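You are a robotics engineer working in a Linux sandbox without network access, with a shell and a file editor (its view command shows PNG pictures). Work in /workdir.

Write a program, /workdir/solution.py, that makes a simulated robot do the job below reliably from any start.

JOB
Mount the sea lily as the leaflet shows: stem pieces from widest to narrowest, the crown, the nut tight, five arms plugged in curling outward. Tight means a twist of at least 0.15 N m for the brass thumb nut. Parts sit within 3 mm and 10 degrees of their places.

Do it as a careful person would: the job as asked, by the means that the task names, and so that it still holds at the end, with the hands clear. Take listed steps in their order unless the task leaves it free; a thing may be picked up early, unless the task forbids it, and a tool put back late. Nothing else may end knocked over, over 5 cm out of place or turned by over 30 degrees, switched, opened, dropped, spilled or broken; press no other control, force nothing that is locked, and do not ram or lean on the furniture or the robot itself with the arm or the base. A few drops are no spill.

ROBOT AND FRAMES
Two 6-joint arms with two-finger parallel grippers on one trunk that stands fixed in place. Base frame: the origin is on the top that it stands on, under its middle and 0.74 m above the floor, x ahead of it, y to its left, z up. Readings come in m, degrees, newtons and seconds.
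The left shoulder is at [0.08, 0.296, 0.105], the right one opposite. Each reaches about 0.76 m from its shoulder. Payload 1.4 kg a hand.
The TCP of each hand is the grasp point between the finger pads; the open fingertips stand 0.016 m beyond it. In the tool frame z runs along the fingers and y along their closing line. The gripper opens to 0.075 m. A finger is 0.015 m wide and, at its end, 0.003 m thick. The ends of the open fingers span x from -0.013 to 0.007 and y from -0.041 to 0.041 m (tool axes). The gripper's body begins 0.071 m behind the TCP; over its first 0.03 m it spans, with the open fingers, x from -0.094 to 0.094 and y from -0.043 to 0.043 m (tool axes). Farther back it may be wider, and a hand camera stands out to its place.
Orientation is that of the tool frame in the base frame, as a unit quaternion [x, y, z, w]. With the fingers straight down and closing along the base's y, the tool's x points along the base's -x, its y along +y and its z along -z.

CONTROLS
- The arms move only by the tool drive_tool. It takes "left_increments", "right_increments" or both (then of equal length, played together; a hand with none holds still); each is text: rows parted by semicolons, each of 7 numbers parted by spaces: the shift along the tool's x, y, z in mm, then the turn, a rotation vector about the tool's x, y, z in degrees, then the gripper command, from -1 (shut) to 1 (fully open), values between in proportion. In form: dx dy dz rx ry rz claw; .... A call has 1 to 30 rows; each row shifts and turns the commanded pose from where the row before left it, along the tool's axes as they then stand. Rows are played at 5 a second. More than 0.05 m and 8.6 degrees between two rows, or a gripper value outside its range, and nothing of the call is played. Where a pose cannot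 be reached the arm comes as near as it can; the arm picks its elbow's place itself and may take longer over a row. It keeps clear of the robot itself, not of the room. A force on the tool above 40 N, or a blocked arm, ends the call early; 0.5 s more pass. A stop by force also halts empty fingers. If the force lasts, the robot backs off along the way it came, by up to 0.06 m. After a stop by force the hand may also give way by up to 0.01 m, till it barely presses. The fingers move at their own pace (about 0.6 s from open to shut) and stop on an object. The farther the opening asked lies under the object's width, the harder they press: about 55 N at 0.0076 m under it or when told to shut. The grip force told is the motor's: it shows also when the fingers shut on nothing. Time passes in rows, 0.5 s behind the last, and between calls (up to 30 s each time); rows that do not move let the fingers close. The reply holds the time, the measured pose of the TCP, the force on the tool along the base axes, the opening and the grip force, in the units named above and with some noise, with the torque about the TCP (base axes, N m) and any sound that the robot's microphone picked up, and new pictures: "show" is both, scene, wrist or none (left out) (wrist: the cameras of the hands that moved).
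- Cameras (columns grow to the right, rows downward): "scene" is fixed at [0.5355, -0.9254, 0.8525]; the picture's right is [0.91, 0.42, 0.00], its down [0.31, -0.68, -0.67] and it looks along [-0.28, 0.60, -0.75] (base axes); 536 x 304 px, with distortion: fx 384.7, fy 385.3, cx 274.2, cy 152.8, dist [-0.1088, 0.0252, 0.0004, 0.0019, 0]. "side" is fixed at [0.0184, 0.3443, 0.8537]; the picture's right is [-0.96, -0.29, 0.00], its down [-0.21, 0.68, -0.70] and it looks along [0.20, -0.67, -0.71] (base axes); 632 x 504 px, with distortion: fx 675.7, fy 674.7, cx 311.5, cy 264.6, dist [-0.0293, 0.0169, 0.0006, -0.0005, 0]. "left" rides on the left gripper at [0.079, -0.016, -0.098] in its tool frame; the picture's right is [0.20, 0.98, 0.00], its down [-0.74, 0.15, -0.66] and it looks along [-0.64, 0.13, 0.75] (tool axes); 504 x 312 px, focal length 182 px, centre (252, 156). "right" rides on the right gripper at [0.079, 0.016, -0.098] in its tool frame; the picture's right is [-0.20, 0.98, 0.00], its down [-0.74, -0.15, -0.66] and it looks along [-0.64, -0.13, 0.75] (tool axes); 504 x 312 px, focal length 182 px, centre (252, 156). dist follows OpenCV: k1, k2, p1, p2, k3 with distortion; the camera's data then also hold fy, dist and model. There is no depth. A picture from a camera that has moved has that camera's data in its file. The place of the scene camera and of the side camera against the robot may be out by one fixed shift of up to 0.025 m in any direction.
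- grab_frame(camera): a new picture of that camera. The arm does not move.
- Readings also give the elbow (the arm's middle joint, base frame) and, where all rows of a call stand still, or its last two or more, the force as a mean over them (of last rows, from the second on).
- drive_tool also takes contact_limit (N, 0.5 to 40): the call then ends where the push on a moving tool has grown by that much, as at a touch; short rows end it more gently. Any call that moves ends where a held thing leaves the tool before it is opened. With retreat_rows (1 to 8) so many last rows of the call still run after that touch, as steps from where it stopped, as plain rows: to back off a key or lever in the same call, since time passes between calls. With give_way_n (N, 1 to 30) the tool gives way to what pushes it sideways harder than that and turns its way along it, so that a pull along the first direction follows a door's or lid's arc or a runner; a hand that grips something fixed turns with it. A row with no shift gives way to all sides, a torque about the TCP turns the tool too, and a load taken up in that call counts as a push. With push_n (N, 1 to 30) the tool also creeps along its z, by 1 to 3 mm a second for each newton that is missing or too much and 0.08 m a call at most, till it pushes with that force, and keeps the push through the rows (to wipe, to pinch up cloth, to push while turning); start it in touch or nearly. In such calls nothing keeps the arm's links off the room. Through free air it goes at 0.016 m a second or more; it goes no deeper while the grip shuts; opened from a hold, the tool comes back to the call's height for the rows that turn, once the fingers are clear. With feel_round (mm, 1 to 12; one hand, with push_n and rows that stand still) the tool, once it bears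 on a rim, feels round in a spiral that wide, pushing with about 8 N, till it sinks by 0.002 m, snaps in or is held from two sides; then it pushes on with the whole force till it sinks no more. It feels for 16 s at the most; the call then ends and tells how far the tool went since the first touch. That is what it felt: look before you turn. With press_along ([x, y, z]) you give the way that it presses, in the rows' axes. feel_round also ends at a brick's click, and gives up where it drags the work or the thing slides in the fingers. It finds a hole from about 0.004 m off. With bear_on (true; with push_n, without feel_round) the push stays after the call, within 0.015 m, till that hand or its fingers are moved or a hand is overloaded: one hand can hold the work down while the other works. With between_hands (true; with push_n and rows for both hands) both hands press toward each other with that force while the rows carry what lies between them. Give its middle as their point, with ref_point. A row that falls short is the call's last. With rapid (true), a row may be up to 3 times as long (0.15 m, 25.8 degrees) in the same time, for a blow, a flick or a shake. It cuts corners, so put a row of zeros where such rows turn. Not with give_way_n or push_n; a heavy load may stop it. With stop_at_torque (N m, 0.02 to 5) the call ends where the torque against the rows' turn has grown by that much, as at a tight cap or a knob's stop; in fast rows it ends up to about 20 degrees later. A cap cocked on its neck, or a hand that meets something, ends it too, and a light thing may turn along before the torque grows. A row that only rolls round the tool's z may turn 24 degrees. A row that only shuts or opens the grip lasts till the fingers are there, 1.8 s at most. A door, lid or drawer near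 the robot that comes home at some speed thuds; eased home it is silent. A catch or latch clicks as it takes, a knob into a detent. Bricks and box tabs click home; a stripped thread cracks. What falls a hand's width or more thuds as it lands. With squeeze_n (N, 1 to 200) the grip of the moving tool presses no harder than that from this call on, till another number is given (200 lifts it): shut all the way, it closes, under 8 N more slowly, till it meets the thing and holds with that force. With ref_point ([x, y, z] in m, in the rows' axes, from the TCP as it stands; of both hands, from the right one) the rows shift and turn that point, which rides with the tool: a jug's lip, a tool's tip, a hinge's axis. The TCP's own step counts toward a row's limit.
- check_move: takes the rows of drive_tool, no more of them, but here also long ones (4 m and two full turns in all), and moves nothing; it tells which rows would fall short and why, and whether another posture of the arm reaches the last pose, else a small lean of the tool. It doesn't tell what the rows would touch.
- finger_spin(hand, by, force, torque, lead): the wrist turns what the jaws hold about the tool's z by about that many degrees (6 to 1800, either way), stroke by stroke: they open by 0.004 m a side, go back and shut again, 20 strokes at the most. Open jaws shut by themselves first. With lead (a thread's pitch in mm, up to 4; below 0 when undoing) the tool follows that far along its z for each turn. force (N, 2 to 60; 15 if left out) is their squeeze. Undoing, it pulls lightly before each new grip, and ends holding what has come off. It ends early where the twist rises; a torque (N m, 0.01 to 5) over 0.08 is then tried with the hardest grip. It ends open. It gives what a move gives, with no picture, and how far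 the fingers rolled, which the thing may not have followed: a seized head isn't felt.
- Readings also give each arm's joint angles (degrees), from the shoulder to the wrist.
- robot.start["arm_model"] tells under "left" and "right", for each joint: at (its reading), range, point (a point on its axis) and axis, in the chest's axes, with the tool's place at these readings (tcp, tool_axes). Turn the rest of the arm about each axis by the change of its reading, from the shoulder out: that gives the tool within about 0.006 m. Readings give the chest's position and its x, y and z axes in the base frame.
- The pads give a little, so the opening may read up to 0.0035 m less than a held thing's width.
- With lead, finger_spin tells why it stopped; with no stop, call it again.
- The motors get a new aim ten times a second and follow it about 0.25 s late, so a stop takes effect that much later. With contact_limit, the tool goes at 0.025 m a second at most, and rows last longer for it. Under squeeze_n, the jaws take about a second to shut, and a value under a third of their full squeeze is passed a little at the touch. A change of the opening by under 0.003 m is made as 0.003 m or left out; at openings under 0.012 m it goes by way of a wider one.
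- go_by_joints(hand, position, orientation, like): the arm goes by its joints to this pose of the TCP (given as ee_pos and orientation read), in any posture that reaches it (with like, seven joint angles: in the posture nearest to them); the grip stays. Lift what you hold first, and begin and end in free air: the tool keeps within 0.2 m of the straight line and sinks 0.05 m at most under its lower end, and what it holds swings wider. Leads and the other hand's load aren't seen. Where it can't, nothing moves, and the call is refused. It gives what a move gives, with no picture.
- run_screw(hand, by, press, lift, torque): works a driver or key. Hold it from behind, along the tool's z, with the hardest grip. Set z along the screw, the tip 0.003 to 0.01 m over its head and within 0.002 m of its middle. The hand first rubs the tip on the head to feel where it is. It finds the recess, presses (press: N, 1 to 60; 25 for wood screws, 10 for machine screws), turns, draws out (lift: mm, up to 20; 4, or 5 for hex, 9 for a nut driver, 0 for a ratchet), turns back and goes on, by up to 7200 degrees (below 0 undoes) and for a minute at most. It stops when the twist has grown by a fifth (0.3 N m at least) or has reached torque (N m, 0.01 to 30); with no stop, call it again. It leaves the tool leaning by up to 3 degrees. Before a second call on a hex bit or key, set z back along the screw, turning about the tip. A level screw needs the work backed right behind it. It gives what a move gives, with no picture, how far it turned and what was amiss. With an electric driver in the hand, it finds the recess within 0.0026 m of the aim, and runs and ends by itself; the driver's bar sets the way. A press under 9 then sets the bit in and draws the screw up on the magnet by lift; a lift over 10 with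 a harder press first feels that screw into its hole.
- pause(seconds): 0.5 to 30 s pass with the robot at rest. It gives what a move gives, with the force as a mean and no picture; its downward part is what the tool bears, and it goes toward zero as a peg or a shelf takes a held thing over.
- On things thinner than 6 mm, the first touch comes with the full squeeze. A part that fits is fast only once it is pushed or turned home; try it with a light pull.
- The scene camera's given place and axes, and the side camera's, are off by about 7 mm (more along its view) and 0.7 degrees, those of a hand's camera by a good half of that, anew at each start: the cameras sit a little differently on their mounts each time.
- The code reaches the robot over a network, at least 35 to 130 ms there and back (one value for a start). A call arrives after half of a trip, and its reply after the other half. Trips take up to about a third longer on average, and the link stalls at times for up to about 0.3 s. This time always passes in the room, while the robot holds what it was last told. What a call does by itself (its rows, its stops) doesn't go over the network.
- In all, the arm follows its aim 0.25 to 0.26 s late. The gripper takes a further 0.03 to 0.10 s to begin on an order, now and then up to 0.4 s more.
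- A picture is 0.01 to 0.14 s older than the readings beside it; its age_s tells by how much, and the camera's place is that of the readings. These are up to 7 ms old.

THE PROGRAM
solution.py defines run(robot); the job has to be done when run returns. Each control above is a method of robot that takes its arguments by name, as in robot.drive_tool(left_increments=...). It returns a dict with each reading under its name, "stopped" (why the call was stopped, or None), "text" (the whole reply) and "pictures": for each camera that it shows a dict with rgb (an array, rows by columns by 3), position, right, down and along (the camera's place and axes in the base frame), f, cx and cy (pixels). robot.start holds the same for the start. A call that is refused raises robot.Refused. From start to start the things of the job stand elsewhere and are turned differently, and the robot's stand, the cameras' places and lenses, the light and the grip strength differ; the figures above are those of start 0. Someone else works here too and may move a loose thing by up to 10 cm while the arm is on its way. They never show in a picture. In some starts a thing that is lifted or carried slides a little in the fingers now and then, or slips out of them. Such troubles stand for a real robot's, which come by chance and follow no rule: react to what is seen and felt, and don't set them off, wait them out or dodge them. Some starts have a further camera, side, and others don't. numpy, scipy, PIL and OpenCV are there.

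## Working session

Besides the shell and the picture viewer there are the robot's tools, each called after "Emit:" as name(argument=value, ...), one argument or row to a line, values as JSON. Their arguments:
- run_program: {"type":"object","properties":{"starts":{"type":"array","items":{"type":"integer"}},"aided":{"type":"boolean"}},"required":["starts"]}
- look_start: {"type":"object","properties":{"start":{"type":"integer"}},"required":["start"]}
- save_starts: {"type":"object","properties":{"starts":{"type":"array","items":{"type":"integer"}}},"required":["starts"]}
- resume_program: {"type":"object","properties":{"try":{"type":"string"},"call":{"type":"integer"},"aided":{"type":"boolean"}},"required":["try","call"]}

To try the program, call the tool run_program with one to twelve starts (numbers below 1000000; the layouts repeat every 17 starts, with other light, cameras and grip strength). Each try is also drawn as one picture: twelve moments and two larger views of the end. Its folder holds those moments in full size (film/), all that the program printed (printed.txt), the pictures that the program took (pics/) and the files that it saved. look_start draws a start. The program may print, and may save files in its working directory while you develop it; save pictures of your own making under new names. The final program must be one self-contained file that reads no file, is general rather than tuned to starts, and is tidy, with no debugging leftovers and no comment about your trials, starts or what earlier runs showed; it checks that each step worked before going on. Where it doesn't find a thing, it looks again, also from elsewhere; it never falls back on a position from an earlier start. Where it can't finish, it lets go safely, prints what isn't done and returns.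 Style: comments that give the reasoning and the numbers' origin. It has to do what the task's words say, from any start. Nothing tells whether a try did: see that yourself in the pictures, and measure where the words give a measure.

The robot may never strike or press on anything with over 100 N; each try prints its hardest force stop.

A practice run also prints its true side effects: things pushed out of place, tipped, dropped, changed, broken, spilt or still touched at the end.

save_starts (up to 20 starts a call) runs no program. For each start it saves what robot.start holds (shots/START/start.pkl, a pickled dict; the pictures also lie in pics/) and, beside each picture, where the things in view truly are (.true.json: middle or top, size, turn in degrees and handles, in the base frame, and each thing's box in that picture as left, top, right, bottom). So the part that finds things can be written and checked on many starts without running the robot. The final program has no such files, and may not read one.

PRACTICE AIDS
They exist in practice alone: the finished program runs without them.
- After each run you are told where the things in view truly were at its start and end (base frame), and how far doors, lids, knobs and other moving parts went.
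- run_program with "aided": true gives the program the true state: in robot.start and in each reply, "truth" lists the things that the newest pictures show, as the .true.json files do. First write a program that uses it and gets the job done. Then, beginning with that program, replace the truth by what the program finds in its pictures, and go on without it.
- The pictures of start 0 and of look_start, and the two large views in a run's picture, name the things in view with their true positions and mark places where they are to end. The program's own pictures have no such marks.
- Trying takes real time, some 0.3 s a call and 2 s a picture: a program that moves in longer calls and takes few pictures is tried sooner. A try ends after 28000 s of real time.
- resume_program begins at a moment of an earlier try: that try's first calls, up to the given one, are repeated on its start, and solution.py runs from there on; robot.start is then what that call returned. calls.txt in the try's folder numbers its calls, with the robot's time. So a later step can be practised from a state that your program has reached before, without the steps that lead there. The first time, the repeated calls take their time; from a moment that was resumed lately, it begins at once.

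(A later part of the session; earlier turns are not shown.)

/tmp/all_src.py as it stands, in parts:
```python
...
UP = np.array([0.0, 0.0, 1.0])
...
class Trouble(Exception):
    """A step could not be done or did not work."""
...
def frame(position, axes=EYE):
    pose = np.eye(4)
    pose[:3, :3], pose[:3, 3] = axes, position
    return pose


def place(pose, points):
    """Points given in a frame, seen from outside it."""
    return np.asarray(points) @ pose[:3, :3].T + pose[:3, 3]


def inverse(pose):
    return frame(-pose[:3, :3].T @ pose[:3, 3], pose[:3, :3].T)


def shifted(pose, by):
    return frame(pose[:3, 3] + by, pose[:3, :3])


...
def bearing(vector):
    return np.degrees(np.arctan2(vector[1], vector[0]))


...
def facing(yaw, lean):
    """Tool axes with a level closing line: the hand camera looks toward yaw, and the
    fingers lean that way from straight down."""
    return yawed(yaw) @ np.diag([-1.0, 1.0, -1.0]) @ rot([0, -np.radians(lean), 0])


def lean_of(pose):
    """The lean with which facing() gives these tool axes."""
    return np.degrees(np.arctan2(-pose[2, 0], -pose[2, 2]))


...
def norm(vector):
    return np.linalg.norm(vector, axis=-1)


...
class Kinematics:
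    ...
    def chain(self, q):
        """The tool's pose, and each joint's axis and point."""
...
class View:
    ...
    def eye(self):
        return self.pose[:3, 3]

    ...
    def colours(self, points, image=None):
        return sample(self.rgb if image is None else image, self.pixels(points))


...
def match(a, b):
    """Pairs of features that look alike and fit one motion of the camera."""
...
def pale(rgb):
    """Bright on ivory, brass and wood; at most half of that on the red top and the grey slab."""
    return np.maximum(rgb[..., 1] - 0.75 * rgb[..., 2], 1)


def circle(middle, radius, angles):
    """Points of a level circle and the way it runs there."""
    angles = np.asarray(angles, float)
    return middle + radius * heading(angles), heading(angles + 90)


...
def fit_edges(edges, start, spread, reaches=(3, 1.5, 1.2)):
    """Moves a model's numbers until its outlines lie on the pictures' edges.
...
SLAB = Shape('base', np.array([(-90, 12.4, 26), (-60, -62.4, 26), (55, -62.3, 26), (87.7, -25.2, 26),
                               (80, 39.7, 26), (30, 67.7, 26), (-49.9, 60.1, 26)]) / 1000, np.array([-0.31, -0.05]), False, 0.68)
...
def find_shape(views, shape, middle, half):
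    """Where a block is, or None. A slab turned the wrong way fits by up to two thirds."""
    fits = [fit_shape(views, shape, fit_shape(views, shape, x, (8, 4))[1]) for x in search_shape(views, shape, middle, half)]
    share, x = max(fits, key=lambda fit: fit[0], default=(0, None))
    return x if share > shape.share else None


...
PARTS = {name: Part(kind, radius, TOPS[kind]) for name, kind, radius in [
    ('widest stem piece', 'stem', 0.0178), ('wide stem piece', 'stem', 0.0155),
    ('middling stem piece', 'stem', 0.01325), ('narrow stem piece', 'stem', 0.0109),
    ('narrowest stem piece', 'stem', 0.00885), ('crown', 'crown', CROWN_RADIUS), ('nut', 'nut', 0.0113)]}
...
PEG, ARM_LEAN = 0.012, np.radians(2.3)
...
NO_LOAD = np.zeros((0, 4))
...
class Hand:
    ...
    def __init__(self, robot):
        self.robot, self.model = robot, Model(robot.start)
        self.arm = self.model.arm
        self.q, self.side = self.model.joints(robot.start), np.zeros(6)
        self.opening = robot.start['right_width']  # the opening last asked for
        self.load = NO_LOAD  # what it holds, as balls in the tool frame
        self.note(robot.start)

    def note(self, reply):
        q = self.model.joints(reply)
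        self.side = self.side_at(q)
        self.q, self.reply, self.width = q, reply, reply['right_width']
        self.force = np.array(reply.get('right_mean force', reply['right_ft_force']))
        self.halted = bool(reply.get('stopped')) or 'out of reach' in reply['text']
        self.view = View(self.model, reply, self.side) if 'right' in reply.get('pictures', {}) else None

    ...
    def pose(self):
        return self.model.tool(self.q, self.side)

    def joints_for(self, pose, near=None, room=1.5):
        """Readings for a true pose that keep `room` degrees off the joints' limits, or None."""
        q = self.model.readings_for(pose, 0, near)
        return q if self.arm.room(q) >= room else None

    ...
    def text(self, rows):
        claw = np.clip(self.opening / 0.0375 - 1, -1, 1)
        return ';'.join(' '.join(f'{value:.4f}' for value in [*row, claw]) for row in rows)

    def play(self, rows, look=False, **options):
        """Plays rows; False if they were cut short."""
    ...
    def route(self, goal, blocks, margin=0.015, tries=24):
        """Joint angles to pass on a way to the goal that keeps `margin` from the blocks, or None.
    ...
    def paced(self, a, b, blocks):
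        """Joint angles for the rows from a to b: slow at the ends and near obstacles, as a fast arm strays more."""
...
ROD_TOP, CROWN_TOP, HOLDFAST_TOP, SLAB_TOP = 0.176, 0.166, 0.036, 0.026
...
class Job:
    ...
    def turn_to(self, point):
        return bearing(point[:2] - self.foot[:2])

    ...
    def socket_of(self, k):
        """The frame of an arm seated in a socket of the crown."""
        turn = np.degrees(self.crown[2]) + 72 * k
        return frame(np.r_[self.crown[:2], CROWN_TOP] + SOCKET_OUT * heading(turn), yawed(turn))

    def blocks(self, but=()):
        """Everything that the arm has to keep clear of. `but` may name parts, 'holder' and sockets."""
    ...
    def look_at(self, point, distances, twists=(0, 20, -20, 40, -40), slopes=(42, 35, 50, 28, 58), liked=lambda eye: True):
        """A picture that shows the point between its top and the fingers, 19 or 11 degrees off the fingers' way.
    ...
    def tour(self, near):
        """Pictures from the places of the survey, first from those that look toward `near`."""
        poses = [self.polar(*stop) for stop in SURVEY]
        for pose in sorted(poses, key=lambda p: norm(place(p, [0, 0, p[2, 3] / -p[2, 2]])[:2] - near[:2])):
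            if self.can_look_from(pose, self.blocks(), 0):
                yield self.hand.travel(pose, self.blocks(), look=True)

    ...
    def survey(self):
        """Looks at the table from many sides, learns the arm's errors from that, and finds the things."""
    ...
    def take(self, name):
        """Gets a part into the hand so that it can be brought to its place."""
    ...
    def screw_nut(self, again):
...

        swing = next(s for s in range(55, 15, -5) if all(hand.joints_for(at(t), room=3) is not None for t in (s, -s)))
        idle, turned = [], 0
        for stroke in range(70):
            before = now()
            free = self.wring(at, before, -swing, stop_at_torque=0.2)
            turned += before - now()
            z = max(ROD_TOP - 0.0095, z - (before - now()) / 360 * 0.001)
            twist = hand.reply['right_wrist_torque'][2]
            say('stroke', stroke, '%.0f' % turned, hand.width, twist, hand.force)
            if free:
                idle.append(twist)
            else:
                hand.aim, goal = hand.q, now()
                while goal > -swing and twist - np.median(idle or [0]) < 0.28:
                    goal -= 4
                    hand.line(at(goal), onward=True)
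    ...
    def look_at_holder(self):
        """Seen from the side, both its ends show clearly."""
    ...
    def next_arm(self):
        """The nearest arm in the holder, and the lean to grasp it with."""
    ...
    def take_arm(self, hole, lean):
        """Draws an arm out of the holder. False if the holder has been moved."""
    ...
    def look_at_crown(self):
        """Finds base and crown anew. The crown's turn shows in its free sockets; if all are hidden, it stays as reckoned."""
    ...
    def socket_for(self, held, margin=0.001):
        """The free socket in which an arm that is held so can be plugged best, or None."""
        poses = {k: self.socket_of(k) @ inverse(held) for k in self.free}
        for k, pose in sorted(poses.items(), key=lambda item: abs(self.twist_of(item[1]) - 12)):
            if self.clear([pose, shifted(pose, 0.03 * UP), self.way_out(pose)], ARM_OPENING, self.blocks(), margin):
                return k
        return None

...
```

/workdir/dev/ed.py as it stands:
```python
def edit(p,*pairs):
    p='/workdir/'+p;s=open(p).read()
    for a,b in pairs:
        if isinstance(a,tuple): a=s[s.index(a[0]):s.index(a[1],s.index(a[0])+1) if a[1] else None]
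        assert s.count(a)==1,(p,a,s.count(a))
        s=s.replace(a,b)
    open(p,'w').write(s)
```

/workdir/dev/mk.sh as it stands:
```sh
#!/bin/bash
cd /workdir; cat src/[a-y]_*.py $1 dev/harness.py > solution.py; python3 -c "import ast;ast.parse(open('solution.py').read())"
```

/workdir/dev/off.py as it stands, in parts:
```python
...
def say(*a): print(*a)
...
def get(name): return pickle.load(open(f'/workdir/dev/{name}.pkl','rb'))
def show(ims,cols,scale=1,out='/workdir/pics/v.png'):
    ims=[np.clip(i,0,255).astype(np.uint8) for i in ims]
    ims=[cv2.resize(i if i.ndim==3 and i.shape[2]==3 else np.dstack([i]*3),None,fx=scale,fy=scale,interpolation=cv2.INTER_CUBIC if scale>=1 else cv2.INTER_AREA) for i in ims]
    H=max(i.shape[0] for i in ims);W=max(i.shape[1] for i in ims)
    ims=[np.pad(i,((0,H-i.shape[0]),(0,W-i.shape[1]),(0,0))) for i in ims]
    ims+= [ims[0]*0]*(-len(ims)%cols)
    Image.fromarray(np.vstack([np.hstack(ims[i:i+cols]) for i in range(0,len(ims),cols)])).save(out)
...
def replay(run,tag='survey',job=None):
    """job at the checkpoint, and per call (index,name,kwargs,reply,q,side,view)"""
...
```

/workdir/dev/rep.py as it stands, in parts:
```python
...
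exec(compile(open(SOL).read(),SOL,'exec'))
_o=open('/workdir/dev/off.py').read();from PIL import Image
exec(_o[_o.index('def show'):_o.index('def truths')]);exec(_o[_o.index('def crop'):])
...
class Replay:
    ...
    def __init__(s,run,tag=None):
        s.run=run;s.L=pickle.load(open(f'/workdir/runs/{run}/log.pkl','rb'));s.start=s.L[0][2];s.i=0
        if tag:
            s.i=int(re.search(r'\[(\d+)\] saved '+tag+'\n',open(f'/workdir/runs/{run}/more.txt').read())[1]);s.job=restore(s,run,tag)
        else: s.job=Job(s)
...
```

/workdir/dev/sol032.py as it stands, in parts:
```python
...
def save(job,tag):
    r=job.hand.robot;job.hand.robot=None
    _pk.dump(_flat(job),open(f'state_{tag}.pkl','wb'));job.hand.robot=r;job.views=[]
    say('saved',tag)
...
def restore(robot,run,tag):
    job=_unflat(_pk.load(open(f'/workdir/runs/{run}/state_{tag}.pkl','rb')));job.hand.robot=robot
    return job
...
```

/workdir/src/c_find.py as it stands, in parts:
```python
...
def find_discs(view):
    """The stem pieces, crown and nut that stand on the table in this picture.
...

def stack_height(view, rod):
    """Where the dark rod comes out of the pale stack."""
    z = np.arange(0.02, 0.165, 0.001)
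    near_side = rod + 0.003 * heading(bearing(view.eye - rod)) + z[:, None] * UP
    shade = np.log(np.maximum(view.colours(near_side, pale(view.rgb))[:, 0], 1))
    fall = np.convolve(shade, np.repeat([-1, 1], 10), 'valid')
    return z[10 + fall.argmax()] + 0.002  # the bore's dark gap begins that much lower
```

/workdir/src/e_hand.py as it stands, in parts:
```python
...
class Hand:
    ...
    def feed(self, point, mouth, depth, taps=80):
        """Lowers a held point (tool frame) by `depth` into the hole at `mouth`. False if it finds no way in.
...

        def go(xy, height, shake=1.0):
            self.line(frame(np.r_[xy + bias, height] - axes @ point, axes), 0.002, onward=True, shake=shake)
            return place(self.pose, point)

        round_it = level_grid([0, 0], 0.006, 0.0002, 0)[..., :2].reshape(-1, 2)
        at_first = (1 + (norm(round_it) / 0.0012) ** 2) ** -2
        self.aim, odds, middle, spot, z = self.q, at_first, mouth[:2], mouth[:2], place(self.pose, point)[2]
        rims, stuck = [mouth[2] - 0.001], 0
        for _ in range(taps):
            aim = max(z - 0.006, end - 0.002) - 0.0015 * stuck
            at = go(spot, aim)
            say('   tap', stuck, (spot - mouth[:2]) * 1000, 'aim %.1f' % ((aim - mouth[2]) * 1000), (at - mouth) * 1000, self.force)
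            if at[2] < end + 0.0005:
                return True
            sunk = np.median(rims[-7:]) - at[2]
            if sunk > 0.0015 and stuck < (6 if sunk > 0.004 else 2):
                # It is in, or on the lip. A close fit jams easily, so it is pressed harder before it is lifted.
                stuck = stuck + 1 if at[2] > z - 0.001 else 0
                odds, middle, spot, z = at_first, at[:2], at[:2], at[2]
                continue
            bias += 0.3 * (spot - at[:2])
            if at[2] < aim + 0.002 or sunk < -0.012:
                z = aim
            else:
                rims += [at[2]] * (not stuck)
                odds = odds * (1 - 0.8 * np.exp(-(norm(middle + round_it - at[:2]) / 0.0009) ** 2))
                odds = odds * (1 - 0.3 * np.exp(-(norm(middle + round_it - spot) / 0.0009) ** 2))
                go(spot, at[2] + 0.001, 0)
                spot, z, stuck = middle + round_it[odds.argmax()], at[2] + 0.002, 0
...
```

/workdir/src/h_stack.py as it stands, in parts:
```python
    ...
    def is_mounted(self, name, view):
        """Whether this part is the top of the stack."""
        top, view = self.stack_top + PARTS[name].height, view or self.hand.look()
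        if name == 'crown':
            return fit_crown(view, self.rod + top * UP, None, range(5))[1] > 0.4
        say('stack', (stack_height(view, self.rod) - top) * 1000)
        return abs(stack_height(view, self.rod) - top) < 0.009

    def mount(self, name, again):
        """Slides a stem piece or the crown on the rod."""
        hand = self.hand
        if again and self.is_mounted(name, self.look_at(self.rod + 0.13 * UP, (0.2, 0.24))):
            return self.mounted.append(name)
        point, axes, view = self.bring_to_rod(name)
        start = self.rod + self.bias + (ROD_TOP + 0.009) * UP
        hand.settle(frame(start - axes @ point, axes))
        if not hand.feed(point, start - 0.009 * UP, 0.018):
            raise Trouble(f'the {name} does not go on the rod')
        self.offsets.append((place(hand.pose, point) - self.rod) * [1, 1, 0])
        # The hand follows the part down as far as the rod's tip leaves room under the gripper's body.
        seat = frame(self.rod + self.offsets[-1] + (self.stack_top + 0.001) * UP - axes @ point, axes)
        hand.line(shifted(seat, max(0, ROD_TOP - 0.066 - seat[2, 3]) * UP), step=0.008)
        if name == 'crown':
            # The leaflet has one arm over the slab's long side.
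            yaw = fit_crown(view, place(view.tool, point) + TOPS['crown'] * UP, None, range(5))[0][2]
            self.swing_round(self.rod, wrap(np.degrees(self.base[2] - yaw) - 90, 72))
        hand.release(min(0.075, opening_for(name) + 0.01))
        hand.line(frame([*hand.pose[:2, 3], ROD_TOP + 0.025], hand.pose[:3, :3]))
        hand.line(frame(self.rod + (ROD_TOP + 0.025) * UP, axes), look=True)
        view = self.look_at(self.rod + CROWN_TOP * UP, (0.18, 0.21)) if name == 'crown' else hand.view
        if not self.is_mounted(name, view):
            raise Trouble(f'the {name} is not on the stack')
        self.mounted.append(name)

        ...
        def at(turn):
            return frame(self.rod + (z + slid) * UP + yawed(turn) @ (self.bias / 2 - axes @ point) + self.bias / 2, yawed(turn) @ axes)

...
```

View /workdir/pics/v.png

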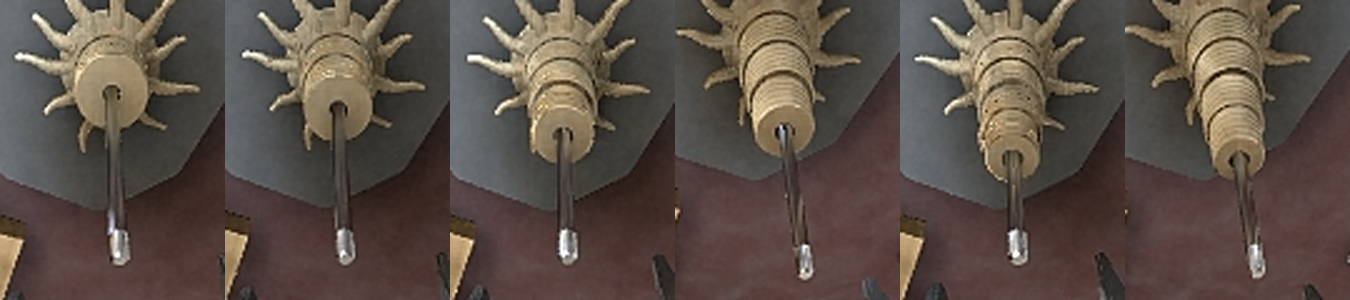

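```bash
cd /workdir && cat > /tmp/a.py <<'E'
exec(open('/workdir/dev/off.py').read())
import re
names=list(PARTS)
def rim(view,top,radius):
    angles = bearing(top - view.eye) + np.r_[-90:-24:5,25:91:5]
    x,_,good=fit_edges(lambda x:[(view,np.float32(30*np.log(pale(view.rgb)+5)),*circle(x,radius,angles),1)],top,[0.001,0.001,0.002],(4,2,1.2))
    inner,outer=(pale(view.colours(circle(x,radius+d,angles)[0])) for d in (-0.002,0.003))
    return (good&(inner>1.4*outer)).mean(),(x-top)[2]*1000
for run in sorted(r.split('/')[-1] for r in glob.glob('/workdir/runs/03[2345]*')):
    job,L=replay(run);txt=open(f'/workdir/runs/{run}/more.txt').read();o=''
    for i in [int(m) for m in re.findall(r'\[(\d+)\] stack',txt)]:
        T=L[i]['r']['truth'];n=sum(1 for t in T if 'stem' in t['name'] and t['centre'][2]>0.04);v=L[i]['v']
        b=find_shape([v],SLAB,job.base,0.14);b=job.base if b is None else b;rod=np.r_[b[:2],0]
        o+=' %.1f(%.0f)'%rim(v,rod+(0.036+0.02*n)*UP,PARTS[names[n-1]].radius)
        if n<5:o+='/%.1f'%rim(v,rod+(0.056+0.02*n)*UP,PARTS[names[n]].radius)[0]
    tl=[[t['tilt'] for t in L[int(m)]['r']['truth'] if t['centre'][2]>0.18] for m in re.findall(r'\[(\d+)\] at rod',txt)]
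    print(run,o,sum(tl,[]))
E
python3 /tmp/a.py
```

```text
032_start0  0.6(0)/0.0 0.8(1)/0.1 0.8(0)/0.1 1.0(0)/0.0 0.9(-0) [0, 0, 0, 0, 0, 1, 0]
032_start10  0.8(1)/0.1 0.8(-0)/0.0 0.9(1)/0.1 0.9(0)/0.2 1.0(1) [1, 1, 1, 1, 1, 1, 1]
032_start14  0.8(-0)/0.1 0.9(-1)/0.1 1.0(-1)/0.1 1.0(-1)/0.1 0.9(-1)/0.0 1.0(-0) [1, 1, 0, 3, 1, 0, 1, 1]
032_start16  0.9(-1)/0.1 0.9(1)/0.2 1.0(1)/0.1 1.0(0)/0.3 0.9(-0) [2, 1, 0, 1, 1, 1, 1]
032_start3  0.7(-0)/0.0 0.8(-0)/0.1 1.0(-0)/0.1 1.0(1)/0.0 0.9(-0) [1, 1, 1, 0, 0, 0, 1, 0]
032_start5  0.0(0)/0.1 0.8(0)/0.1 0.8(-0)/0.0 0.9(-0)/0.2 1.0(0)/0.0 1.0(0)/0.0 0.7(-1) [1, 1, 1, 0, 1, 0, 1, 1, 1]
033_start3  0.7(0)/0.0 0.8(-0)/0.0 1.0(-0)/0.1 0.9(-0)/0.0 1.0(-1) [0, 0, 1, 1, 0, 1, 1, 1]
034_start1  0.9(0)/0.6 0.9(0)/0.1 0.9(0)/0.0 1.0(-1)/0.3 0.9(-1) [1, 1, 0, 2, 3, 1, 1]
034_start14  0.9(-1)/0.1 0.9(-0)/0.1 1.0(0)/0.1 1.0(0)/0.0 0.9(-0) [1, 1, 0, 1, 1, 1, 1]
034_start16  0.8(-0)/0.1 1.0(-1)/0.2 1.0(-0)/0.0 1.0(1)/0.4 0.9(-0) [0, 1, 0, 1, 1, 1]
034_start2  0.8(1)/0.3 0.8(1)/0.2 1.0(0)/0.1 1.0(0)/0.1 1.0(-0) [0, 1, 0, 0, 0, 1, 1]
034_start4  0.8(-0)/0.2 0.9(-1)/0.1 0.9(-1)/0.0 1.0(-1)/0.1 1.0(-1) [0, 1, 0, 0, 0, 1, 0]
034_start5  0.8(0)/0.1 0.7(0)/0.0 0.8(-0)/0.2 1.0(-0)/0.0 1.0(0) [0, 1, 0, 1, 0, 1, 0]
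035_start16  0.8(0)/0.1 0.9(0)/0.1 0.9(0)/0.2 1.0(1)/0.0 0.9(0)/0.4 1.0(-1) [1, 2, 1, 1, 1, 0, 0, 1]
035_start18  0.8(0)/0.1 0.8(-0)/0.2 0.8(1)/0.0 1.0(1)/0.0 1.0(-0)/0.2 1.0(-0)/0.0 1.0(-0)/0.0 1.0(-1)/0.0 [1, 0, 0, 1]
035_start22  0.6(-0)/0.1 0.9(0)/0.1 0.9(0)/0.3 1.0(-0)/0.0 0.9(0) [1, 1, 1, 0, 1, 1, 1]
035_start24  0.8(1)/0.2 1.0(1)/0.1 1.0(1)/0.3 1.0(-0)/0.0 0.9(0) [1, 1, 0, 1, 1, 0, 1]
035_start25  0.9(0)/0.2 0.8(0)/0.1 0.9(0)/0.2 1.0(-0)/0.1 1.0(-0) [0, 1, 0, 1, 0, 1, 0]
035_start26  0.8(2)/0.2 0.8(0)/0.2 0.9(1)/0.0 1.0(0)/0.2 1.0(0) [0, 0, 1, 2, 1, 1, 14, 1]
```

```bash
cd /workdir && cat > /tmp/a.py <<'E'
import re,glob
for f in sorted(glob.glob('/workdir/runs/03[345]*/more.txt')):
    o=[];cur=[]
    for l in open(f):
        m=re.match(r'\[(\d+)\]\s+tap (\d) \[.*?\] aim (\S+) \[\s*(\S+)\s+(\S+)\s+([-\d.]+)',l)
        if m: cur.append((int(m[2]),float(m[6])))
        elif cur:
            st=[z for s,z in cur if s>=2]
            o.append('%d'%len(cur)+('(%d@%.0f)'%(len(st),sorted(st)[len(st)//2]) if st else ''));cur=[]
    print(f.split('/')[-2],*o)
E
python3 /tmp/a.py; cat > /tmp/c.py <<'E'
exec(open('/workdir/dev/off.py').read())
job,L=replay('035_start16')
for i in list(range(141,156))+list(range(196,204))+list(range(210,222))+list(range(328,345)):
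    l=L[i]
    if l: print(i,l['pose'][:3,3]*1000,'lean %.1f roll %.1f'%(lean_of(l['pose']),np.degrees(l['pose'][2,1])),l['r']['right_width'],l['r']['right_wrist_torque'],[(t['centre'],t['tilt']) for t in l['r'].get('truth') or [] if t['centre'][2]>0.15] if l['v'] else '')
E
python3 /tmp/c.py
```

```text
033_start3 12(4@-13) 9(3@-13) 12(5@-13) 5 4 5 1 2 5 3 2 3
034_start1 6 9(3@-14) 28(15@-14) 5 69(40@-14) 44(25@-13) 1
034_start14 5 6 5 5 5 4 2 5 2 2 2 3
034_start16 8(2@-14) 5 9(3@-14) 10(3@-14) 28(15@-14) 5
034_start2 11(5@-14) 6 5 5 59(35@-14) 29(15@-13) 1 5 2 4 7 6
034_start4 55(30@-13) 53(30@-13) 5 11(5@-13) 7 5 2 2 11 4 2 5
034_start5 28(15@-13) 5 5 5 5 44(25@-13) 2 3 4 6
035_start16 44(25@-14) 80(47@-14) 7 5 5 5 5 1 3 2 3 4 5
035_start18 21(10@-13) 26(13@-14) 8 5
035_start22 36(20@-14) 16(6@-13) 6 9 5 5 2 3 2 4 3 2
035_start24 5 22(10@-13) 5 22(10@-14) 7(1@-22) 20(10@-13) 2 2 2 4 4 27
035_start25 8 5 6 7(1@-23) 5 5 1 2 2 3 2 2
035_start26 31(15@-14) 8(2@-13) 5 13(5@-14) 5 7(1@-22) 2 2 3 2 2 3
141 [ 320.96 -314.43  209.61] lean 12.9 roll -0.4 0.035 [-0.02, -0.04, 0.01] [([0.335, -0.313, 0.203], 1)]
142 [ 322.65 -312.39  203.23] lean 12.0 roll -0.5 0.035 [0.02, -0.03, -0.04] 
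143 [ 321.41 -312.97  202.75] lean 11.8 roll -0.3 0.035 [0.02, 0.12, -0.11] 
144 [ 321.26 -313.3   202.45] lean 12.2 roll -0.4 0.035 [0.0, -0.08, 0.0] 
145 [ 321.84 -312.65  202.3 ] lean 12.3 roll -0.3 0.035 [-0.02, 0.01, -0.01] 
146 [ 322.8  -312.54  195.94] lean 12.0 roll -0.3 0.035 [0.0, -0.05, 0.05] 
147 [ 323.59 -312.51  191.16] lean 12.1 roll -0.2 0.035 [-0.02, 0.0, 0.0] 
148 [ 322.41 -313.02  184.07] lean 12.2 roll -0.3 0.035 [-0.03, -0.02, -0.02] 
149 [ 323.6  -312.98  180.26] lean 12.5 roll -0.3 0.035 [0.03, 0.08, -0.01] 
150 [ 323.4  -313.75  180.17] lean 13.1 roll -0.6 0.035 [-0.07, 0.05, 0.03] 
151 [ 323.42 -313.08  179.97] lean 13.3 roll -0.2 0.035 [0.01, 0.04, 0.02] 
152 [ 323.32 -313.75  179.84] lean 13.5 roll -0.5 0.035 [-0.02, 0.07, 0.03] 
153 [ 323.33 -313.61  179.66] lean 13.7 roll -0.4 0.035 [-0.03, 0.19, 0.0] 
154 [ 323.07 -313.45  179.73] lean 13.8 roll -0.4 0.035 [0.02, 0.14, 0.04] 
155 [ 323.15 -313.44  179.51] lean 14.2 roll -0.4 0.035 [-0.04, 0.15, 0.04] 
196 [ 323.48 -313.96  179.27] lean 13.8 roll -0.4 0.035 [-0.02, 0.18, -0.01] 
197 [ 323.85 -314.    179.93] lean 11.7 roll -0.4 0.035 [-0.03, 0.02, 0.01] 
198 [ 324.15 -313.89  181.05] lean 11.2 roll -0.4 0.035 [0.01, -0.04, -0.02] 
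199 [ 324.24 -313.24  173.45] lean 11.4 roll -0.5 0.035 [-0.02, 0.1, -0.03] 
200 [ 323.01 -313.18  111.44] lean 11.2 roll -0.5 0.035 [-0.08, -0.05, 0.04] 
201 [ 327.66 -312.92  111.27] lean 12.4 roll -0.4 0.0609 [0.0, 0.13, -0.01] 
202 [ 328.82 -313.39  200.51] lean 13.4 roll -0.4 0.0609 [-0.03, -0.01, 0.03] 
203 [ 323.44 -313.57  200.95] lean 12.1 roll -0.4 0.0609 [-0.02, 0.0, 0.01] []
210 [ 320.67 -310.8   208.28] lean 11.7 roll 0.4 0.0292 [0.03, -0.03, 0.01] [([0.334, -0.31, 0.202], 2)]
211 [ 322.05 -314.15  204.12] lean 11.3 roll -0.1 0.0292 [0.01, -0.07, 0.05] 
212 [ 323.88 -313.2   203.51] lean 11.7 roll -0.2 0.0292 [0.0, -0.01, -0.02] 
213 [ 322.94 -312.63  202.72] lean 11.6 roll -0.2 0.0292 [0.0, 0.01, -0.03] 
214 [ 324.45 -312.95  196.28] lean 11.5 roll -0.3 0.0292 [0.01, 0.04, -0.02] 
215 [ 323.7  -313.53  190.43] lean 11.4 roll -0.3 0.0292 [-0.02, -0.12, -0.05] 
216 [ 323.47 -313.75  183.65] lean 11.5 roll -0.2 0.0292 [0.0, 0.01, -0.04] 
217 [ 323.01 -314.56  179.52] lean 12.0 roll -0.1 0.0292 [0.0, 0.01, 0.02] 
218 [ 322.8  -314.5   179.34] lean 12.4 roll -0.1 0.0292 [-0.06, 0.14, -0.02] 
219 [ 322.63 -314.47  179.22] lean 12.7 roll -0.1 0.0292 [0.02, 0.07, -0.02] 
220 [ 322.62 -314.48  179.03] lean 13.0 roll -0.1 0.0292 [-0.05, -0.04, 0.03] 
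221 [ 322.58 -314.86  179.12] lean 13.0 roll -0.2 0.0292 [-0.02, 0.14, 0.06] 
328 [ 321.86 -314.54  208.88] lean 12.1 roll -0.3 0.0292 [-0.01, -0.05, -0.03] [([0.335, -0.313, 0.202], 1)]
329 [ 323.77 -312.94  204.29] lean 11.9 roll -0.1 0.0292 [-0.01, -0.03, -0.05] 
330 [ 324.26 -312.88  203.9 ] lean 11.8 roll -0.2 0.0292 [0.0, 0.01, -0.02] 
331 [ 322.9  -312.45  202.01] lean 11.7 roll 0.1 0.0292 [0.03, -0.04, -0.01] 
332 [ 324.82 -312.98  202.68] lean 11.9 roll 0.1 0.0292 [0.01, 0.01, 0.01] 
333 [ 324.1  -313.4   197.54] lean 11.9 roll -0.1 0.0292 [-0.01, 0.08, 0.06] 
334 [ 323.31 -314.3   192.84] lean 12.2 roll -0.0 0.0292 [0.03, 0.06, 0.02] 
335 [ 323.12 -314.08  193.42] lean 12.2 roll -0.1 0.0292 [0.0, -0.07, 0.06] 
336 [ 323.19 -312.61  195.21] lean 11.6 roll 0.0 0.0292 [0.0, 0.0, 0.0] 
337 [ 323.01 -311.96  192.81] lean 12.5 roll 0.2 0.0292 [0.04, 0.08, 0.03] 
338 [ 323.26 -311.98  193.53] lean 12.0 roll 0.2 0.0292 [0.03, -0.04, -0.02] 
339 [ 323.8  -313.72  195.75] lean 11.8 roll -0.1 0.0292 [-0.07, 0.01, 0.01] 
340 [ 323.67 -313.53  189.35] lean 11.9 roll -0.0 0.0292 [0.0, -0.02, 0.0] 
341 [ 323.9  -313.67  182.73] lean 11.9 roll 0.1 0.0292 [0.02, -0.02, 0.01] 
342 [ 324.07 -313.67  177.09] lean 12.0 roll 0.1 0.0292 [-0.06, -0.06, 0.02] 
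343 [ 324.31 -313.69  174.09] lean 12.0 roll 0.1 0.0292 [0.01, 0.01, 0.0] 
344 [ 323.43 -313.73  109.93] lean 11.8 roll 0.0 0.0292 [0.0, 0.06, 0.0] 
```

```bash
cd /workdir && cat > /tmp/e.py <<'E'
exec(open('dev/ed.py').read())
edit('src/h_stack.py',("""        if not hand.feed(point, start - 0.009 * UP, 0.018):
            raise Trouble(f'the {name} does not go on the rod')
""","""        # The rod's last 13 mm are a thinner thread, so there is a shoulder to get over as well as the tip.
        if not (hand.feed(point, start - 0.009 * UP, 0.007)
                and hand.feed(point, np.r_[(place(hand.pose, point) + start)[:2] / 2, ROD_TOP - 0.0125], 0.006)):
            raise Trouble(f'the {name} does not go on the rod')
"""),
("""        say('stack', (stack_height(view, self.rod) - top) * 1000)
        return abs(stack_height(view, self.rod) - top) < 0.009
""","""        say('stack', rim_share(view, self.rod + top * UP, PARTS[name].radius))
        return rim_share(view, self.rod + top * UP, PARTS[name].radius) > 0.48
"""))
edit('src/c_find.py',(("\ndef stack_height",None),'''def rim_share(view, top, radius):
    """How much of the far rim of a stem piece with its top there shows pale against the slab or the table."""
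    angles, image = bearing(top - view.eye) + np.r_[-90:-24:5, 25:91:5], 30 * np.log(pale(view.rgb) + 5)
    x, _, good = fit_edges(lambda x: [(view, image, *circle(x, radius, angles), 1)], top, [0.001, 0.001, 0.002], (4, 2, 1.2))
    inner, outer = (pale(view.colours(circle(x, radius + out, angles)[0])) for out in (-0.002, 0.003))
    return (good & (inner > 1.4 * outer)).mean() * (norm(x - top) < 0.0045)
'''))
edit('src/e_hand.py',("""                stuck = stuck + 1 if at[2] > z - 0.001 else 0
                odds, middle, spot, z = at_first, at[:2], at[:2], at[2]
                continue
""","""                stuck, spot, z = stuck + 1, at[:2], at[2]
                if z < deepest - 0.001:
                    stuck, odds, middle, deepest = 0, at_first, spot, z
                continue
"""),("rims, stuck = [mouth[2] - 0.001], 0","rims, stuck, deepest = [mouth[2] - 0.001], 0, mouth[2]"))
E
python3 /tmp/e.py; cat > /tmp/a.py <<'E'
exec(open('/workdir/dev/off.py').read())
import re
ims=[]
for run in sorted(r.split('/')[-1] for r in glob.glob('/workdir/runs/03[2345]*')):
    M=re.findall(r'\[(\d+) \d+\] not seen (.*)',open(f'/workdir/runs/{run}/printed.txt').read())
    if not M: continue
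    job,L=replay(run)
    for i,name in M:
        v=L[int(i)]['v'];t=[t['centre'] for t in L[int(i)]['r']['truth'] if t['name'].endswith(name)]
        print(run,i,name,job.loose.get(name,np.eye(4))[:3,3]*1000,t,[(d.kind,d.top[:2]*1000,round(d.radius*1000,1)) for d in find_discs(v)]);ims.append(v.rgb[:220])
show(ims,3,0.9)
E
python3 /tmp/a.py
```

```text
034_start2 292 nut [ 265.18 -445.59    6.  ] [[0.304, -0.527, 0.006]] []
034_start4 134 wide stem piece [224.8  -91.28  10.  ] [[0.238, 0.006, 0.01]] []
035_start24 80 middling stem piece [113.22 -97.05  10.  ] [[0.101, -0.17, 0.01]] [('stem', array([ 183.79, -156.39]), np.float64(9.1))]
035_start26 269 crown [ 237.32 -482.6    15.  ] [[0.236, -0.477, 0.015]] [('nut', array([ 388.56, -461.41]), np.float64(11.4))]
035_start26 272 crown [ 237.32 -482.6    15.  ] [[0.236, -0.477, 0.015]] [('nut', array([ 388.46, -461.4 ]), np.float64(11.2))]
```

View /workdir/pics/v.png

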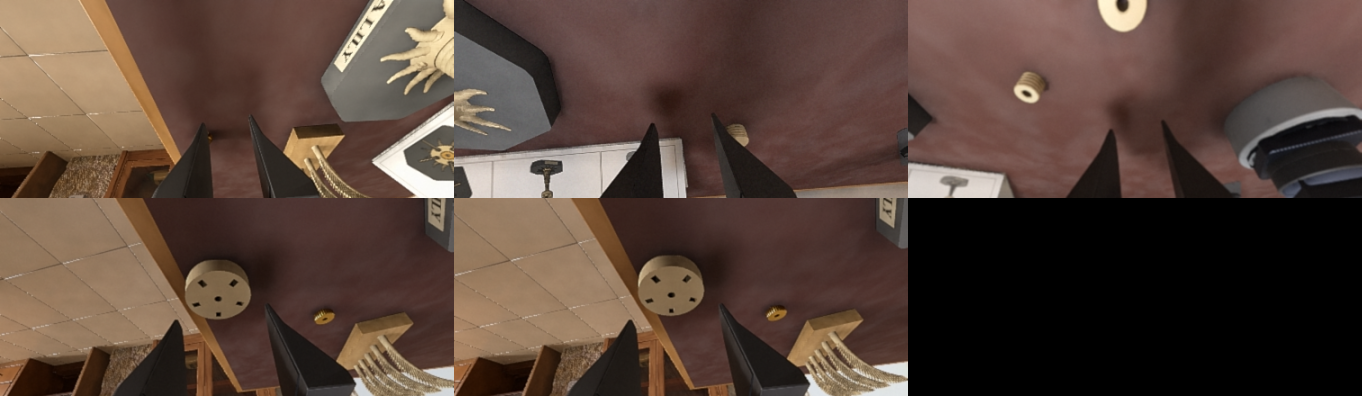

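```bash
cd /workdir && grep -i -E "left the|leaves|slip|lost|thud" runs/*/printed.txt | cut -c1-220 | head -20; grep -c "" /dev/null; for r in runs/03[2345]*; do echo -n "$(basename $r): "; grep "over crown" $r/more.txt | awk '{printf "%.0f ",$NF}'; grep "nut touch" $r/more.txt | awk '{printf "nut %.0f ",$NF}'; echo; done
```

```text
runs/011_start0/printed.txt:[91 149]    >> drive_tool {} heard: thud stops so far: 1, the hardest at 41 N
runs/016_start0/printed.txt:[1 227]    >> drive_tool {} heard: thud
runs/022_start0/printed.txt:[134 296]    >> drive_tool {'show': 'wrist'} heard: thud stopped in row 10 (right hand): the held thing left the tool; the commanded pose is now the measured one
runs/022_start5/printed.txt:[25 68]    >> drive_tool {} stopped in row 3 (right hand): the held thing left the tool; the commanded pose is now the measured one
runs/024_start12/printed.txt:[501 966]    >> drive_tool {} heard: thud
runs/024_start12/printed.txt:[524 1018]    >> drive_tool {} heard: thud
0
032_start0: -2 1 -1 2 -1 nut -1 
032_start10: 5 -0 2 -1 -1 nut -0 
032_start14: -2 -1 -1 -2 nut 0 
032_start16: -1 7 5 nut -0 
032_start3: -2 -2 -2 -2 nut 0 
032_start5: -2 -2 -2 -2 -2 nut 0 
033_start3: -0 -0 0 -0 -0 nut -0 
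034_start1: nut -0 
034_start14: 0 0 1 5 1 nut 2 
034_start16: 
034_start2: -0 -1 1 1 -1 nut -0 
034_start4: 6 1 1 9 1 nut 1 
034_start5: -0 -0 0 nut 0 
035_start16: -1 -0 -0 1 -1 nut -0 
035_start18: 
035_start22: 1 1 -1 0 -0 nut -0 
035_start24: -0 1 1 1 1 nut -0 
035_start25: -0 -0 1 -1 1 nut 0 
035_start26: -0 6 -0 3 -1 nut 0 
```

```bash
cd /workdir && cat > dev/x13.py <<'E'

def drop_on_way(job,pose,dice):
    hand=job.hand;blocks=job.blocks()
    way=hand.route(hand.joints_for(pose),blocks,0.015,400)
    path=[hand.arm.chain(q)[0] for a,b in zip(way,way[1:]) for q in hand.paced(a,b,blocks)]
    rows=hand.rows(path)+[[0]*6]*3;n=dice.integers(1,len(rows)-1)
    while n>25: hand.play(rows[:20]);rows=rows[20:];n-=20
    t=hand.text(rows[:n]);hand.opening=hand.width+0.008;hand.load=NO_LOAD
    hand.note(hand.robot.drive_tool(right_increments=t+';'+hand.text(rows[n:n+3])))
    say('dropped',job.carried,n,hand.pose[:3,3]*1000)
def looks(job,names):
    hand=job.hand;hand.opening=0.075;T={}
    for v in job.tour(job.rod):
        for t in hand.reply['truth']:
            if any(n in t['name'] for n in names) and 'clamp' not in t['name'] and t['centre'][2]<0.1: T[tuple(t['centre'])]=t
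    say('toured')
    for t in T.values():
        p=np.array(t['centre'])-[0.012,0,0]
        for tw in ((-30,-15,-45,0),(30,15,45,60)): job.look_at(p,(0.17,0.2,0.25,0.3),tw,(28,35,42,50))
        say('looked',t['name'],t['centre'],t['tilt'])
    save(job,'end')
def run(robot):
    job=Job(robot);job.survey();save(job,'survey');dice=np.random.default_rng(int(job.base[0]*1e6))
    for name in PARTS:
        try:
            job.take(name)
            drop_on_way(job,frame(job.rod+0.21*UP,facing(job.turn_to(job.rod),lean_of(job.hand.pose))),dice)
        except Trouble as e: say('TROUBLE',e)
    looks(job,['stem','crown','nut'])
_QUIET=('tap','stroke','grip','down','saved','at rod','plan','curl','>>','dropped')
E
dev/mk.sh dev/x13.py
```

```text
(no output)
```

Emit:
run_program(
  starts=[19,21,27,28],
  aided=true,
)

```text
start 19: the program ran to its end; ended at 360 s after 167 calls; force stops 0; side effects: none; picture: runs/036_start19/film.png
truly, at the start (base frame, m): sea lily base middle [0.361, -0.298, 0.088], turned -53.0 degrees; widest stem piece middle [0.223, -0.361, 0.01], turned -82.0 degrees; wide stem piece middle [0.142, -0.254, 0.01], turned -49.0 degrees; middling stem piece middle [0.096, -0.181, 0.01], turned -8.0 degrees; narrow stem piece middle [0.157, -0.388, 0.01], turned -23.0 degrees; narrowest stem piece middle [0.244, -0.124, 0.01], turned -9.0 degrees; sea lily crown middle [0.361, -0.538, 0.015], turned -37.0 degrees; feathery arm middle [0.438, -0.417, 0.056], turned 47.0 degrees; feathery arm middle [0.463, -0.44, 0.056], turned 47.0 degrees; feathery arm middle [0.487, -0.463, 0.056], turned 47.0 degrees; feathery arm middle [0.512, -0.487, 0.056], turned 47.0 degrees; feathery arm middle [0.537, -0.51, 0.056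], turned 47.0 degrees; brass thumb nut middle [0.273, -0.452, 0.006], turned -162.0 degrees; arm holder middle [0.475, -0.477, 0.011], turned -43.0 degrees
truly, at the end (base frame, m): sea lily base middle [0.361, -0.298, 0.088], turned -53.0 degrees; widest stem piece middle [0.218, -0.423, 0.01], turned 86.0 degrees; wide stem piece middle [0.138, -0.252, 0.015], turned -10.0 degrees; middling stem piece middle [0.141, -0.165, 0.01], turned -15.0 degrees; narrow stem piece middle [0.278, -0.336, 0.011], turned 48.0 degrees; narrowest stem piece middle [0.217, -0.067, 0.01], turned -7.0 degrees; sea lily crown middle [0.413, -0.598, 0.015], turned 77.0 degrees; feathery arm middle [0.44, -0.419, 0.056], turned 47.0 degrees; feathery arm middle [0.465, -0.442, 0.056], turned 47.0 degrees; feathery arm middle [0.49, -0.465, 0.056], turned 47.0 degrees; feathery arm middle [0.515, -0.489, 0.056], turned 47.0 degrees; feathery arm middle [0.54, -0.512, 0.056], turned 47.0 degrees; brass thumb nut middle [0.303, -0.471, 0.006], turned -109.0 degrees; arm holder middle [0.478, -0.479, 0.011], turned -43.0 degrees; sea lily leaflet middle [0.525, -0.168, 0.133], turned -47.0 degrees
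[81 95] not seen wide stem piece
[93 141] TROUBLE the wide stem piece is nowhere to be seen
[153 293] toured
[155 300] looked widest stem piece [0.218, -0.423, 0.01] 180
[155 300] looked wide stem piece [0.138, -0.252, 0.015] 90
[157 314] looked middling stem piece [0.141, -0.165, 0.01] 0
[160 330] looked narrow stem piece [0.278, -0.336, 0.011] 90
[162 340] looked narrowest stem piece [0.246, -0.126, 0.01] 0
[165 354] looked sea lily crown [0.413, -0.598, 0.015] 180
[167 360] looked brass thumb nut [0.303, -0.471, 0.006] 0

start 21: the program ran to its end; ended at 196 s after 106 calls; force stops 0; side effects: lily nut is still touched; picture: runs/036_start21/film.png
truly, at the start (base frame, m): sea lily base middle [0.338, -0.247, 0.088], turned -32.0 degrees; widest stem piece middle [0.155, -0.276, 0.01], turned -26.0 degrees; wide stem piece middle [0.227, -0.093, 0.01], turned -29.0 degrees; middling stem piece middle [0.076, -0.125, 0.01], turned -29.0 degrees; narrow stem piece middle [0.24, -0.375, 0.01], turned -26.0 degrees; narrowest stem piece middle [0.176, -0.161, 0.01], turned -37.0 degrees; sea lily crown middle [0.301, -0.523, 0.015], turned -45.0 degrees; feathery arm middle [0.506, -0.383, 0.056], turned 15.0 degrees; feathery arm middle [0.515, -0.415, 0.056], turned 15.0 degrees; feathery arm middle [0.524, -0.448, 0.056], turned 15.0 degrees; feathery arm middle [0.532, -0.481, 0.056], turned 15.0 degrees; feathery arm middle [0.541, -0.514, 0.056], turned 15.0 degrees; brass thumb nut middle [0.194, -0.425, 0.006], turned -130.0 degrees; arm holder middle [0.506, -0.453, 0.011], turned -75.0 degrees; sea lily leaflet middle [0.502, -0.124, 0.133], turned -45.0 degrees
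truly, at the end (base frame, m): sea lily base middle [0.355, -0.296, 0.088], turned -32.0 degrees; widest stem piece middle [0.298, -0.188, 0.01], turned -27.0 degrees; wide stem piece middle [0.264, -0.128, 0.01], turned -39.0 degrees; middling stem piece middle [0.332, -0.239, 0.036], turned -83.0 degrees; narrow stem piece middle [0.344, -0.417, 0.011], turned 98.0 degrees; narrowest stem piece middle [0.164, -0.169, 0.01], turned -37.0 degrees; sea lily crown middle [0.327, -0.457, 0.018], turned -12.0 degrees; feathery arm middle [0.506, -0.383, 0.056], turned 15.0 degrees; feathery arm middle [0.515, -0.415, 0.056], turned 15.0 degrees; feathery arm middle [0.524, -0.448, 0.056], turned 15.0 degrees; feathery arm middle [0.532, -0.481, 0.056], turned 15.0 degrees; feathery arm middle [0.541, -0.514, 0.056], turned 15.0 degrees; brass thumb nut middle [0.193, -0.424, 0.044], turned -131.0 degrees; arm holder middle [0.506, -0.453, 0.011], turned -75.0 degrees; sea lily leaflet middle [0.502, -0.124, 0.133], turned -45.0 degrees
Traceback (most recent call last): | File "solution.py", line 2062, in run | File "solution.py", line 2029, in run | File "solution.py", line 2006, in drop_on_way | File "solution.py", line 1043, in route | File "solution.py", line 1006, in balls | File "solution.py", line 192, in errors | File "solution.py", line 119, in chain | TypeError: 'NoneType' object is not subscriptable

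start 27: the program ran to its end; ended at 330 s after 173 calls; force stops 0; side effects: none; picture: runs/036_start27/film.png
truly, at the start (base frame, m): sea lily base middle [0.34, -0.251, 0.088], turned -64.0 degrees; widest stem piece middle [0.134, -0.262, 0.01], turned -58.0 degrees; wide stem piece middle [0.237, -0.131, 0.01], turned -50.0 degrees; middling stem piece middle [0.149, -0.046, 0.01], turned -9.0 degrees; narrow stem piece middle [0.241, -0.407, 0.01], turned -66.0 degrees; narrowest stem piece middle [0.181, -0.19, 0.01], turned -67.0 degrees; sea lily crown middle [0.376, -0.489, 0.015], turned -53.0 degrees; feathery arm middle [0.567, -0.356, 0.056], turned 17.0 degrees; feathery arm middle [0.577, -0.389, 0.056], turned 17.0 degrees; feathery arm middle [0.587, -0.421, 0.056], turned 17.0 degrees; feathery arm middle [0.597, -0.454, 0.056], turned 17.0 degrees; feathery arm middle [0.607, -0.486, 0.056], turned 17.0 degrees; brass thumb nut middle [0.317, -0.4, 0.006], turned -115.0 degrees; arm holder middle [0.569, -0.427, 0.011], turned -73.0 degrees
truly, at the end (base frame, m): 
[89 91] not seen widest stem piece
[106 164] TROUBLE the widest stem piece is nowhere to be seen
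[173 330] toured

start 28: the program ran to its end; ended at 312 s after 104 calls; force stops 0; side effects: lily nut on the floor; picture: runs/036_start28/film.png
truly, at the start (base frame, m): sea lily base middle [0.375, -0.267, 0.088], turned -25.0 degrees; widest stem piece middle [0.187, -0.394, 0.01], turned -16.0 degrees; wide stem piece middle [0.277, -0.136, 0.01], turned -71.0 degrees; middling stem piece middle [0.147, -0.212, 0.01], turned -78.0 degrees; narrow stem piece middle [0.261, -0.399, 0.01], turned -84.0 degrees; narrowest stem piece middle [0.232, -0.113, 0.01], turned -65.0 degrees; sea lily crown middle [0.354, -0.528, 0.015], turned -64.0 degrees; feathery arm middle [0.487, -0.387, 0.056], turned 23.0 degrees; feathery arm middle [0.501, -0.418, 0.056], turned 23.0 degrees; feathery arm middle [0.514, -0.449, 0.056], turned 23.0 degrees; feathery arm middle [0.528, -0.48, 0.056], turned 23.0 degrees; feathery arm middle [0.541, -0.512, 0.056], turned 23.0 degrees; brass thumb nut middle [0.321, -0.446, 0.006], turned -144.0 degrees; arm holder middle [0.497, -0.457, 0.011], turned -67.0 degrees
truly, at the end (base frame, m): sea lily base middle [0.375, -0.267, 0.088], turned -25.0 degrees; widest stem piece middle [0.189, -0.395, 0.01], turned -16.0 degrees; wide stem piece middle [0.353, -0.172, 0.01], turned -92.0 degrees; middling stem piece middle [0.163, -0.201, 0.01], turned -77.0 degrees; narrow stem piece middle [0.255, -0.396, 0.01], turned -84.0 degrees; narrowest stem piece middle [0.37, -0.257, 0.046], turned -103.0 degrees; sea lily crown middle [0.351, -0.525, 0.015], turned -64.0 degrees; feathery arm middle [0.487, -0.387, 0.056], turned 23.0 degrees; feathery arm middle [0.501, -0.418, 0.056], turned 23.0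 degrees; feathery arm middle [0.514, -0.449, 0.056], turned 23.0 degrees; feathery arm middle [0.528, -0.48, 0.056], turned 23.0 degrees; feathery arm middle [0.541, -0.512, 0.056], turned 23.0 degrees; brass thumb nut middle [-1.458, -1.978, -0.728], turned 41.0 degrees; arm holder middle [0.497, -0.457, 0.011], turned -67.0 degrees
[87 238] toured
[90 250] looked widest stem piece [0.189, -0.395, 0.01] 0
[93 263] looked wide stem piece [0.353, -0.172, 0.01] 0
[96 275] looked middling stem piece [0.163, -0.201, 0.01] 0
[99 289] looked narrow stem piece [0.255, -0.396, 0.01] 0
[101 301] looked narrowest stem piece [0.37, -0.257, 0.046] 0
[104 312] looked sea lily crown [0.351, -0.525, 0.015] 0
[104 312] looked brass thumb nut [-0.775, -1.378, -0.728] 90
[104 312] looked brass thumb nut [-1.168, -1.723, -0.728] 90
[104 312] looked brass thumb nut [-1.4, -1.927, -0.728] 90
[104 312] looked brass thumb nut [-1.458, -1.978, -0.728] 90
```

```bash
cd /workdir && for r in 034_start2 034_start4 035_start16 035_start25; do grep "saved tight" runs/$r/more.txt; tail -1 runs/$r/calls.txt | cut -c1-60; tail -1 runs/$r/printed.txt; done; cat > dev/x14.py <<'E'
E
sed -n '1,/^def run/p' dev/x13.py | head -n -1 > dev/x14.py; cat >> dev/x14.py <<'E'
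def run(robot):
    job=restore(robot,RUN,'tight');hand=job.hand;dice=np.random.default_rng(int(job.base[0]*1e6));job.base_home=job.base
    job.look_at_crown();job.look_at_holder()
    while job.waiting:
        if job.take_arm(*job.next_arm()):
            drop_on_way(job,shifted(job.socket_of(job.socket_for(job.held,-0.002))@inverse(job.held),(PEG+0.015)*UP),dice)
    looks(job,['feathery'])
_QUIET=('tap','stroke','grip','down','saved','at rod','plan','curl','>>','base','crown','holder','near holder','grip arm','lifted')
RUN='034_start2'
E
dev/mk.sh dev/x14.py
```

```text
[433] saved tight
670 1513.5 s drive_tool
[670 1514] DONE 8.291 -8.337
[471] saved tight
693 1529.7 s drive_tool
[693 1530] DONE 9.565 -10.2
[577] saved tight
770 1538.5 s drive_tool
[770 1538] DONE 4.441 -6.331
[319] saved tight
532 1235.9 s drive_tool
[532 1236] DONE 9.681 4.724
```

Emit:
resume_program(
  try="034_start2",
  call=433,
  aided=true,
)

```text
start 2: the program ran to its end; ended at 1175 s after 85 calls; force stops 0; side effects: none; picture: runs/037_start2/film.png
truly, at the start (base frame, m): sea lily base middle [0.361, -0.298, 0.088], turned -53.0 degrees; widest stem piece middle [0.223, -0.361, 0.01], turned -82.0 degrees; wide stem piece middle [0.142, -0.254, 0.01], turned -49.0 degrees; middling stem piece middle [0.096, -0.181, 0.01], turned -8.0 degrees; narrow stem piece middle [0.157, -0.388, 0.01], turned -23.0 degrees; narrowest stem piece middle [0.244, -0.124, 0.01], turned -9.0 degrees; sea lily crown middle [0.361, -0.538, 0.015], turned -37.0 degrees; feathery arm middle [0.438, -0.417, 0.056], turned 47.0 degrees; feathery arm middle [0.463, -0.44, 0.056], turned 47.0 degrees; feathery arm middle [0.487, -0.463, 0.056], turned 47.0 degrees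; feathery arm middle [0.512, -0.487, 0.056], turned 47.0 degrees; feathery arm middle [0.537, -0.51, 0.056], turned 47.0 degrees; brass thumb nut middle [0.273, -0.452, 0.006], turned -162.0 degrees; arm holder middle [0.475, -0.477, 0.011], turned -43.0 degrees
truly, at the end (base frame, m): sea lily base middle [0.361, -0.298, 0.088], turned -53.0 degrees; widest stem piece middle [0.36, -0.3, 0.046], turned -39.0 degrees; wide stem piece middle [0.359, -0.3, 0.066], turned -75.0 degrees; middling stem piece middle [0.359, -0.3, 0.086], turned -46.0 degrees; narrow stem piece middle [0.36, -0.3, 0.106], turned 62.0 degrees; narrowest stem piece middle [0.359, -0.3, 0.126], turned -55.0 degrees; sea lily crown middle [0.359, -0.3, 0.151], turned 18.0 degrees; feathery arm middle [0.465, -0.392, 0.004], turned -72.0 degrees; feathery arm middle [0.454, -0.297, 0.027], turned -41.0 degrees; feathery arm middle [0.506, -0.423, 0.014], turned 46.0 degrees; feathery arm middle [0.467, -0.329, 0.021], turned -87.0 degrees; feathery arm middle [0.535, -0.38, 0.004], turned -176.0 degrees; brass thumb nut middle [0.359, -0.3, 0.172], turned -144.0 degrees; arm holder middle [0.473, -0.475, 0.011], turned -43.0 degrees; sea lily leaflet middle [0.525, -0.168, 0.133], turned -47.0 degrees
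[14 964] dropped arm 7 [ 393.3  -327.09  228.25]
[23 983] dropped arm 11 [ 373.43 -294.37  278.22]
[34 1005] dropped arm 1 [ 448.27 -402.53  164.41]
[45 1029] dropped arm 13 [ 380.07 -298.97  235.74]
[56 1057] dropped arm 19 [ 370.64 -294.27  238.59]
[72 1115] toured
[74 1125] looked feathery arm [0.465, -0.392, 0.004] 91
[77 1142] looked feathery arm [0.454, -0.297, 0.027] 123
[80 1153] looked feathery arm [0.506, -0.423, 0.014] 81
[83 1165] looked feathery arm [0.467, -0.329, 0.021] 114
[85 1175] looked feathery arm [0.535, -0.38, 0.004] 91
```

```bash
cd /workdir && sed -i "s/^RUN=.*/RUN='035_start25'/" dev/x14.py && dev/mk.sh dev/x14.py
```

```text
(no output)
```

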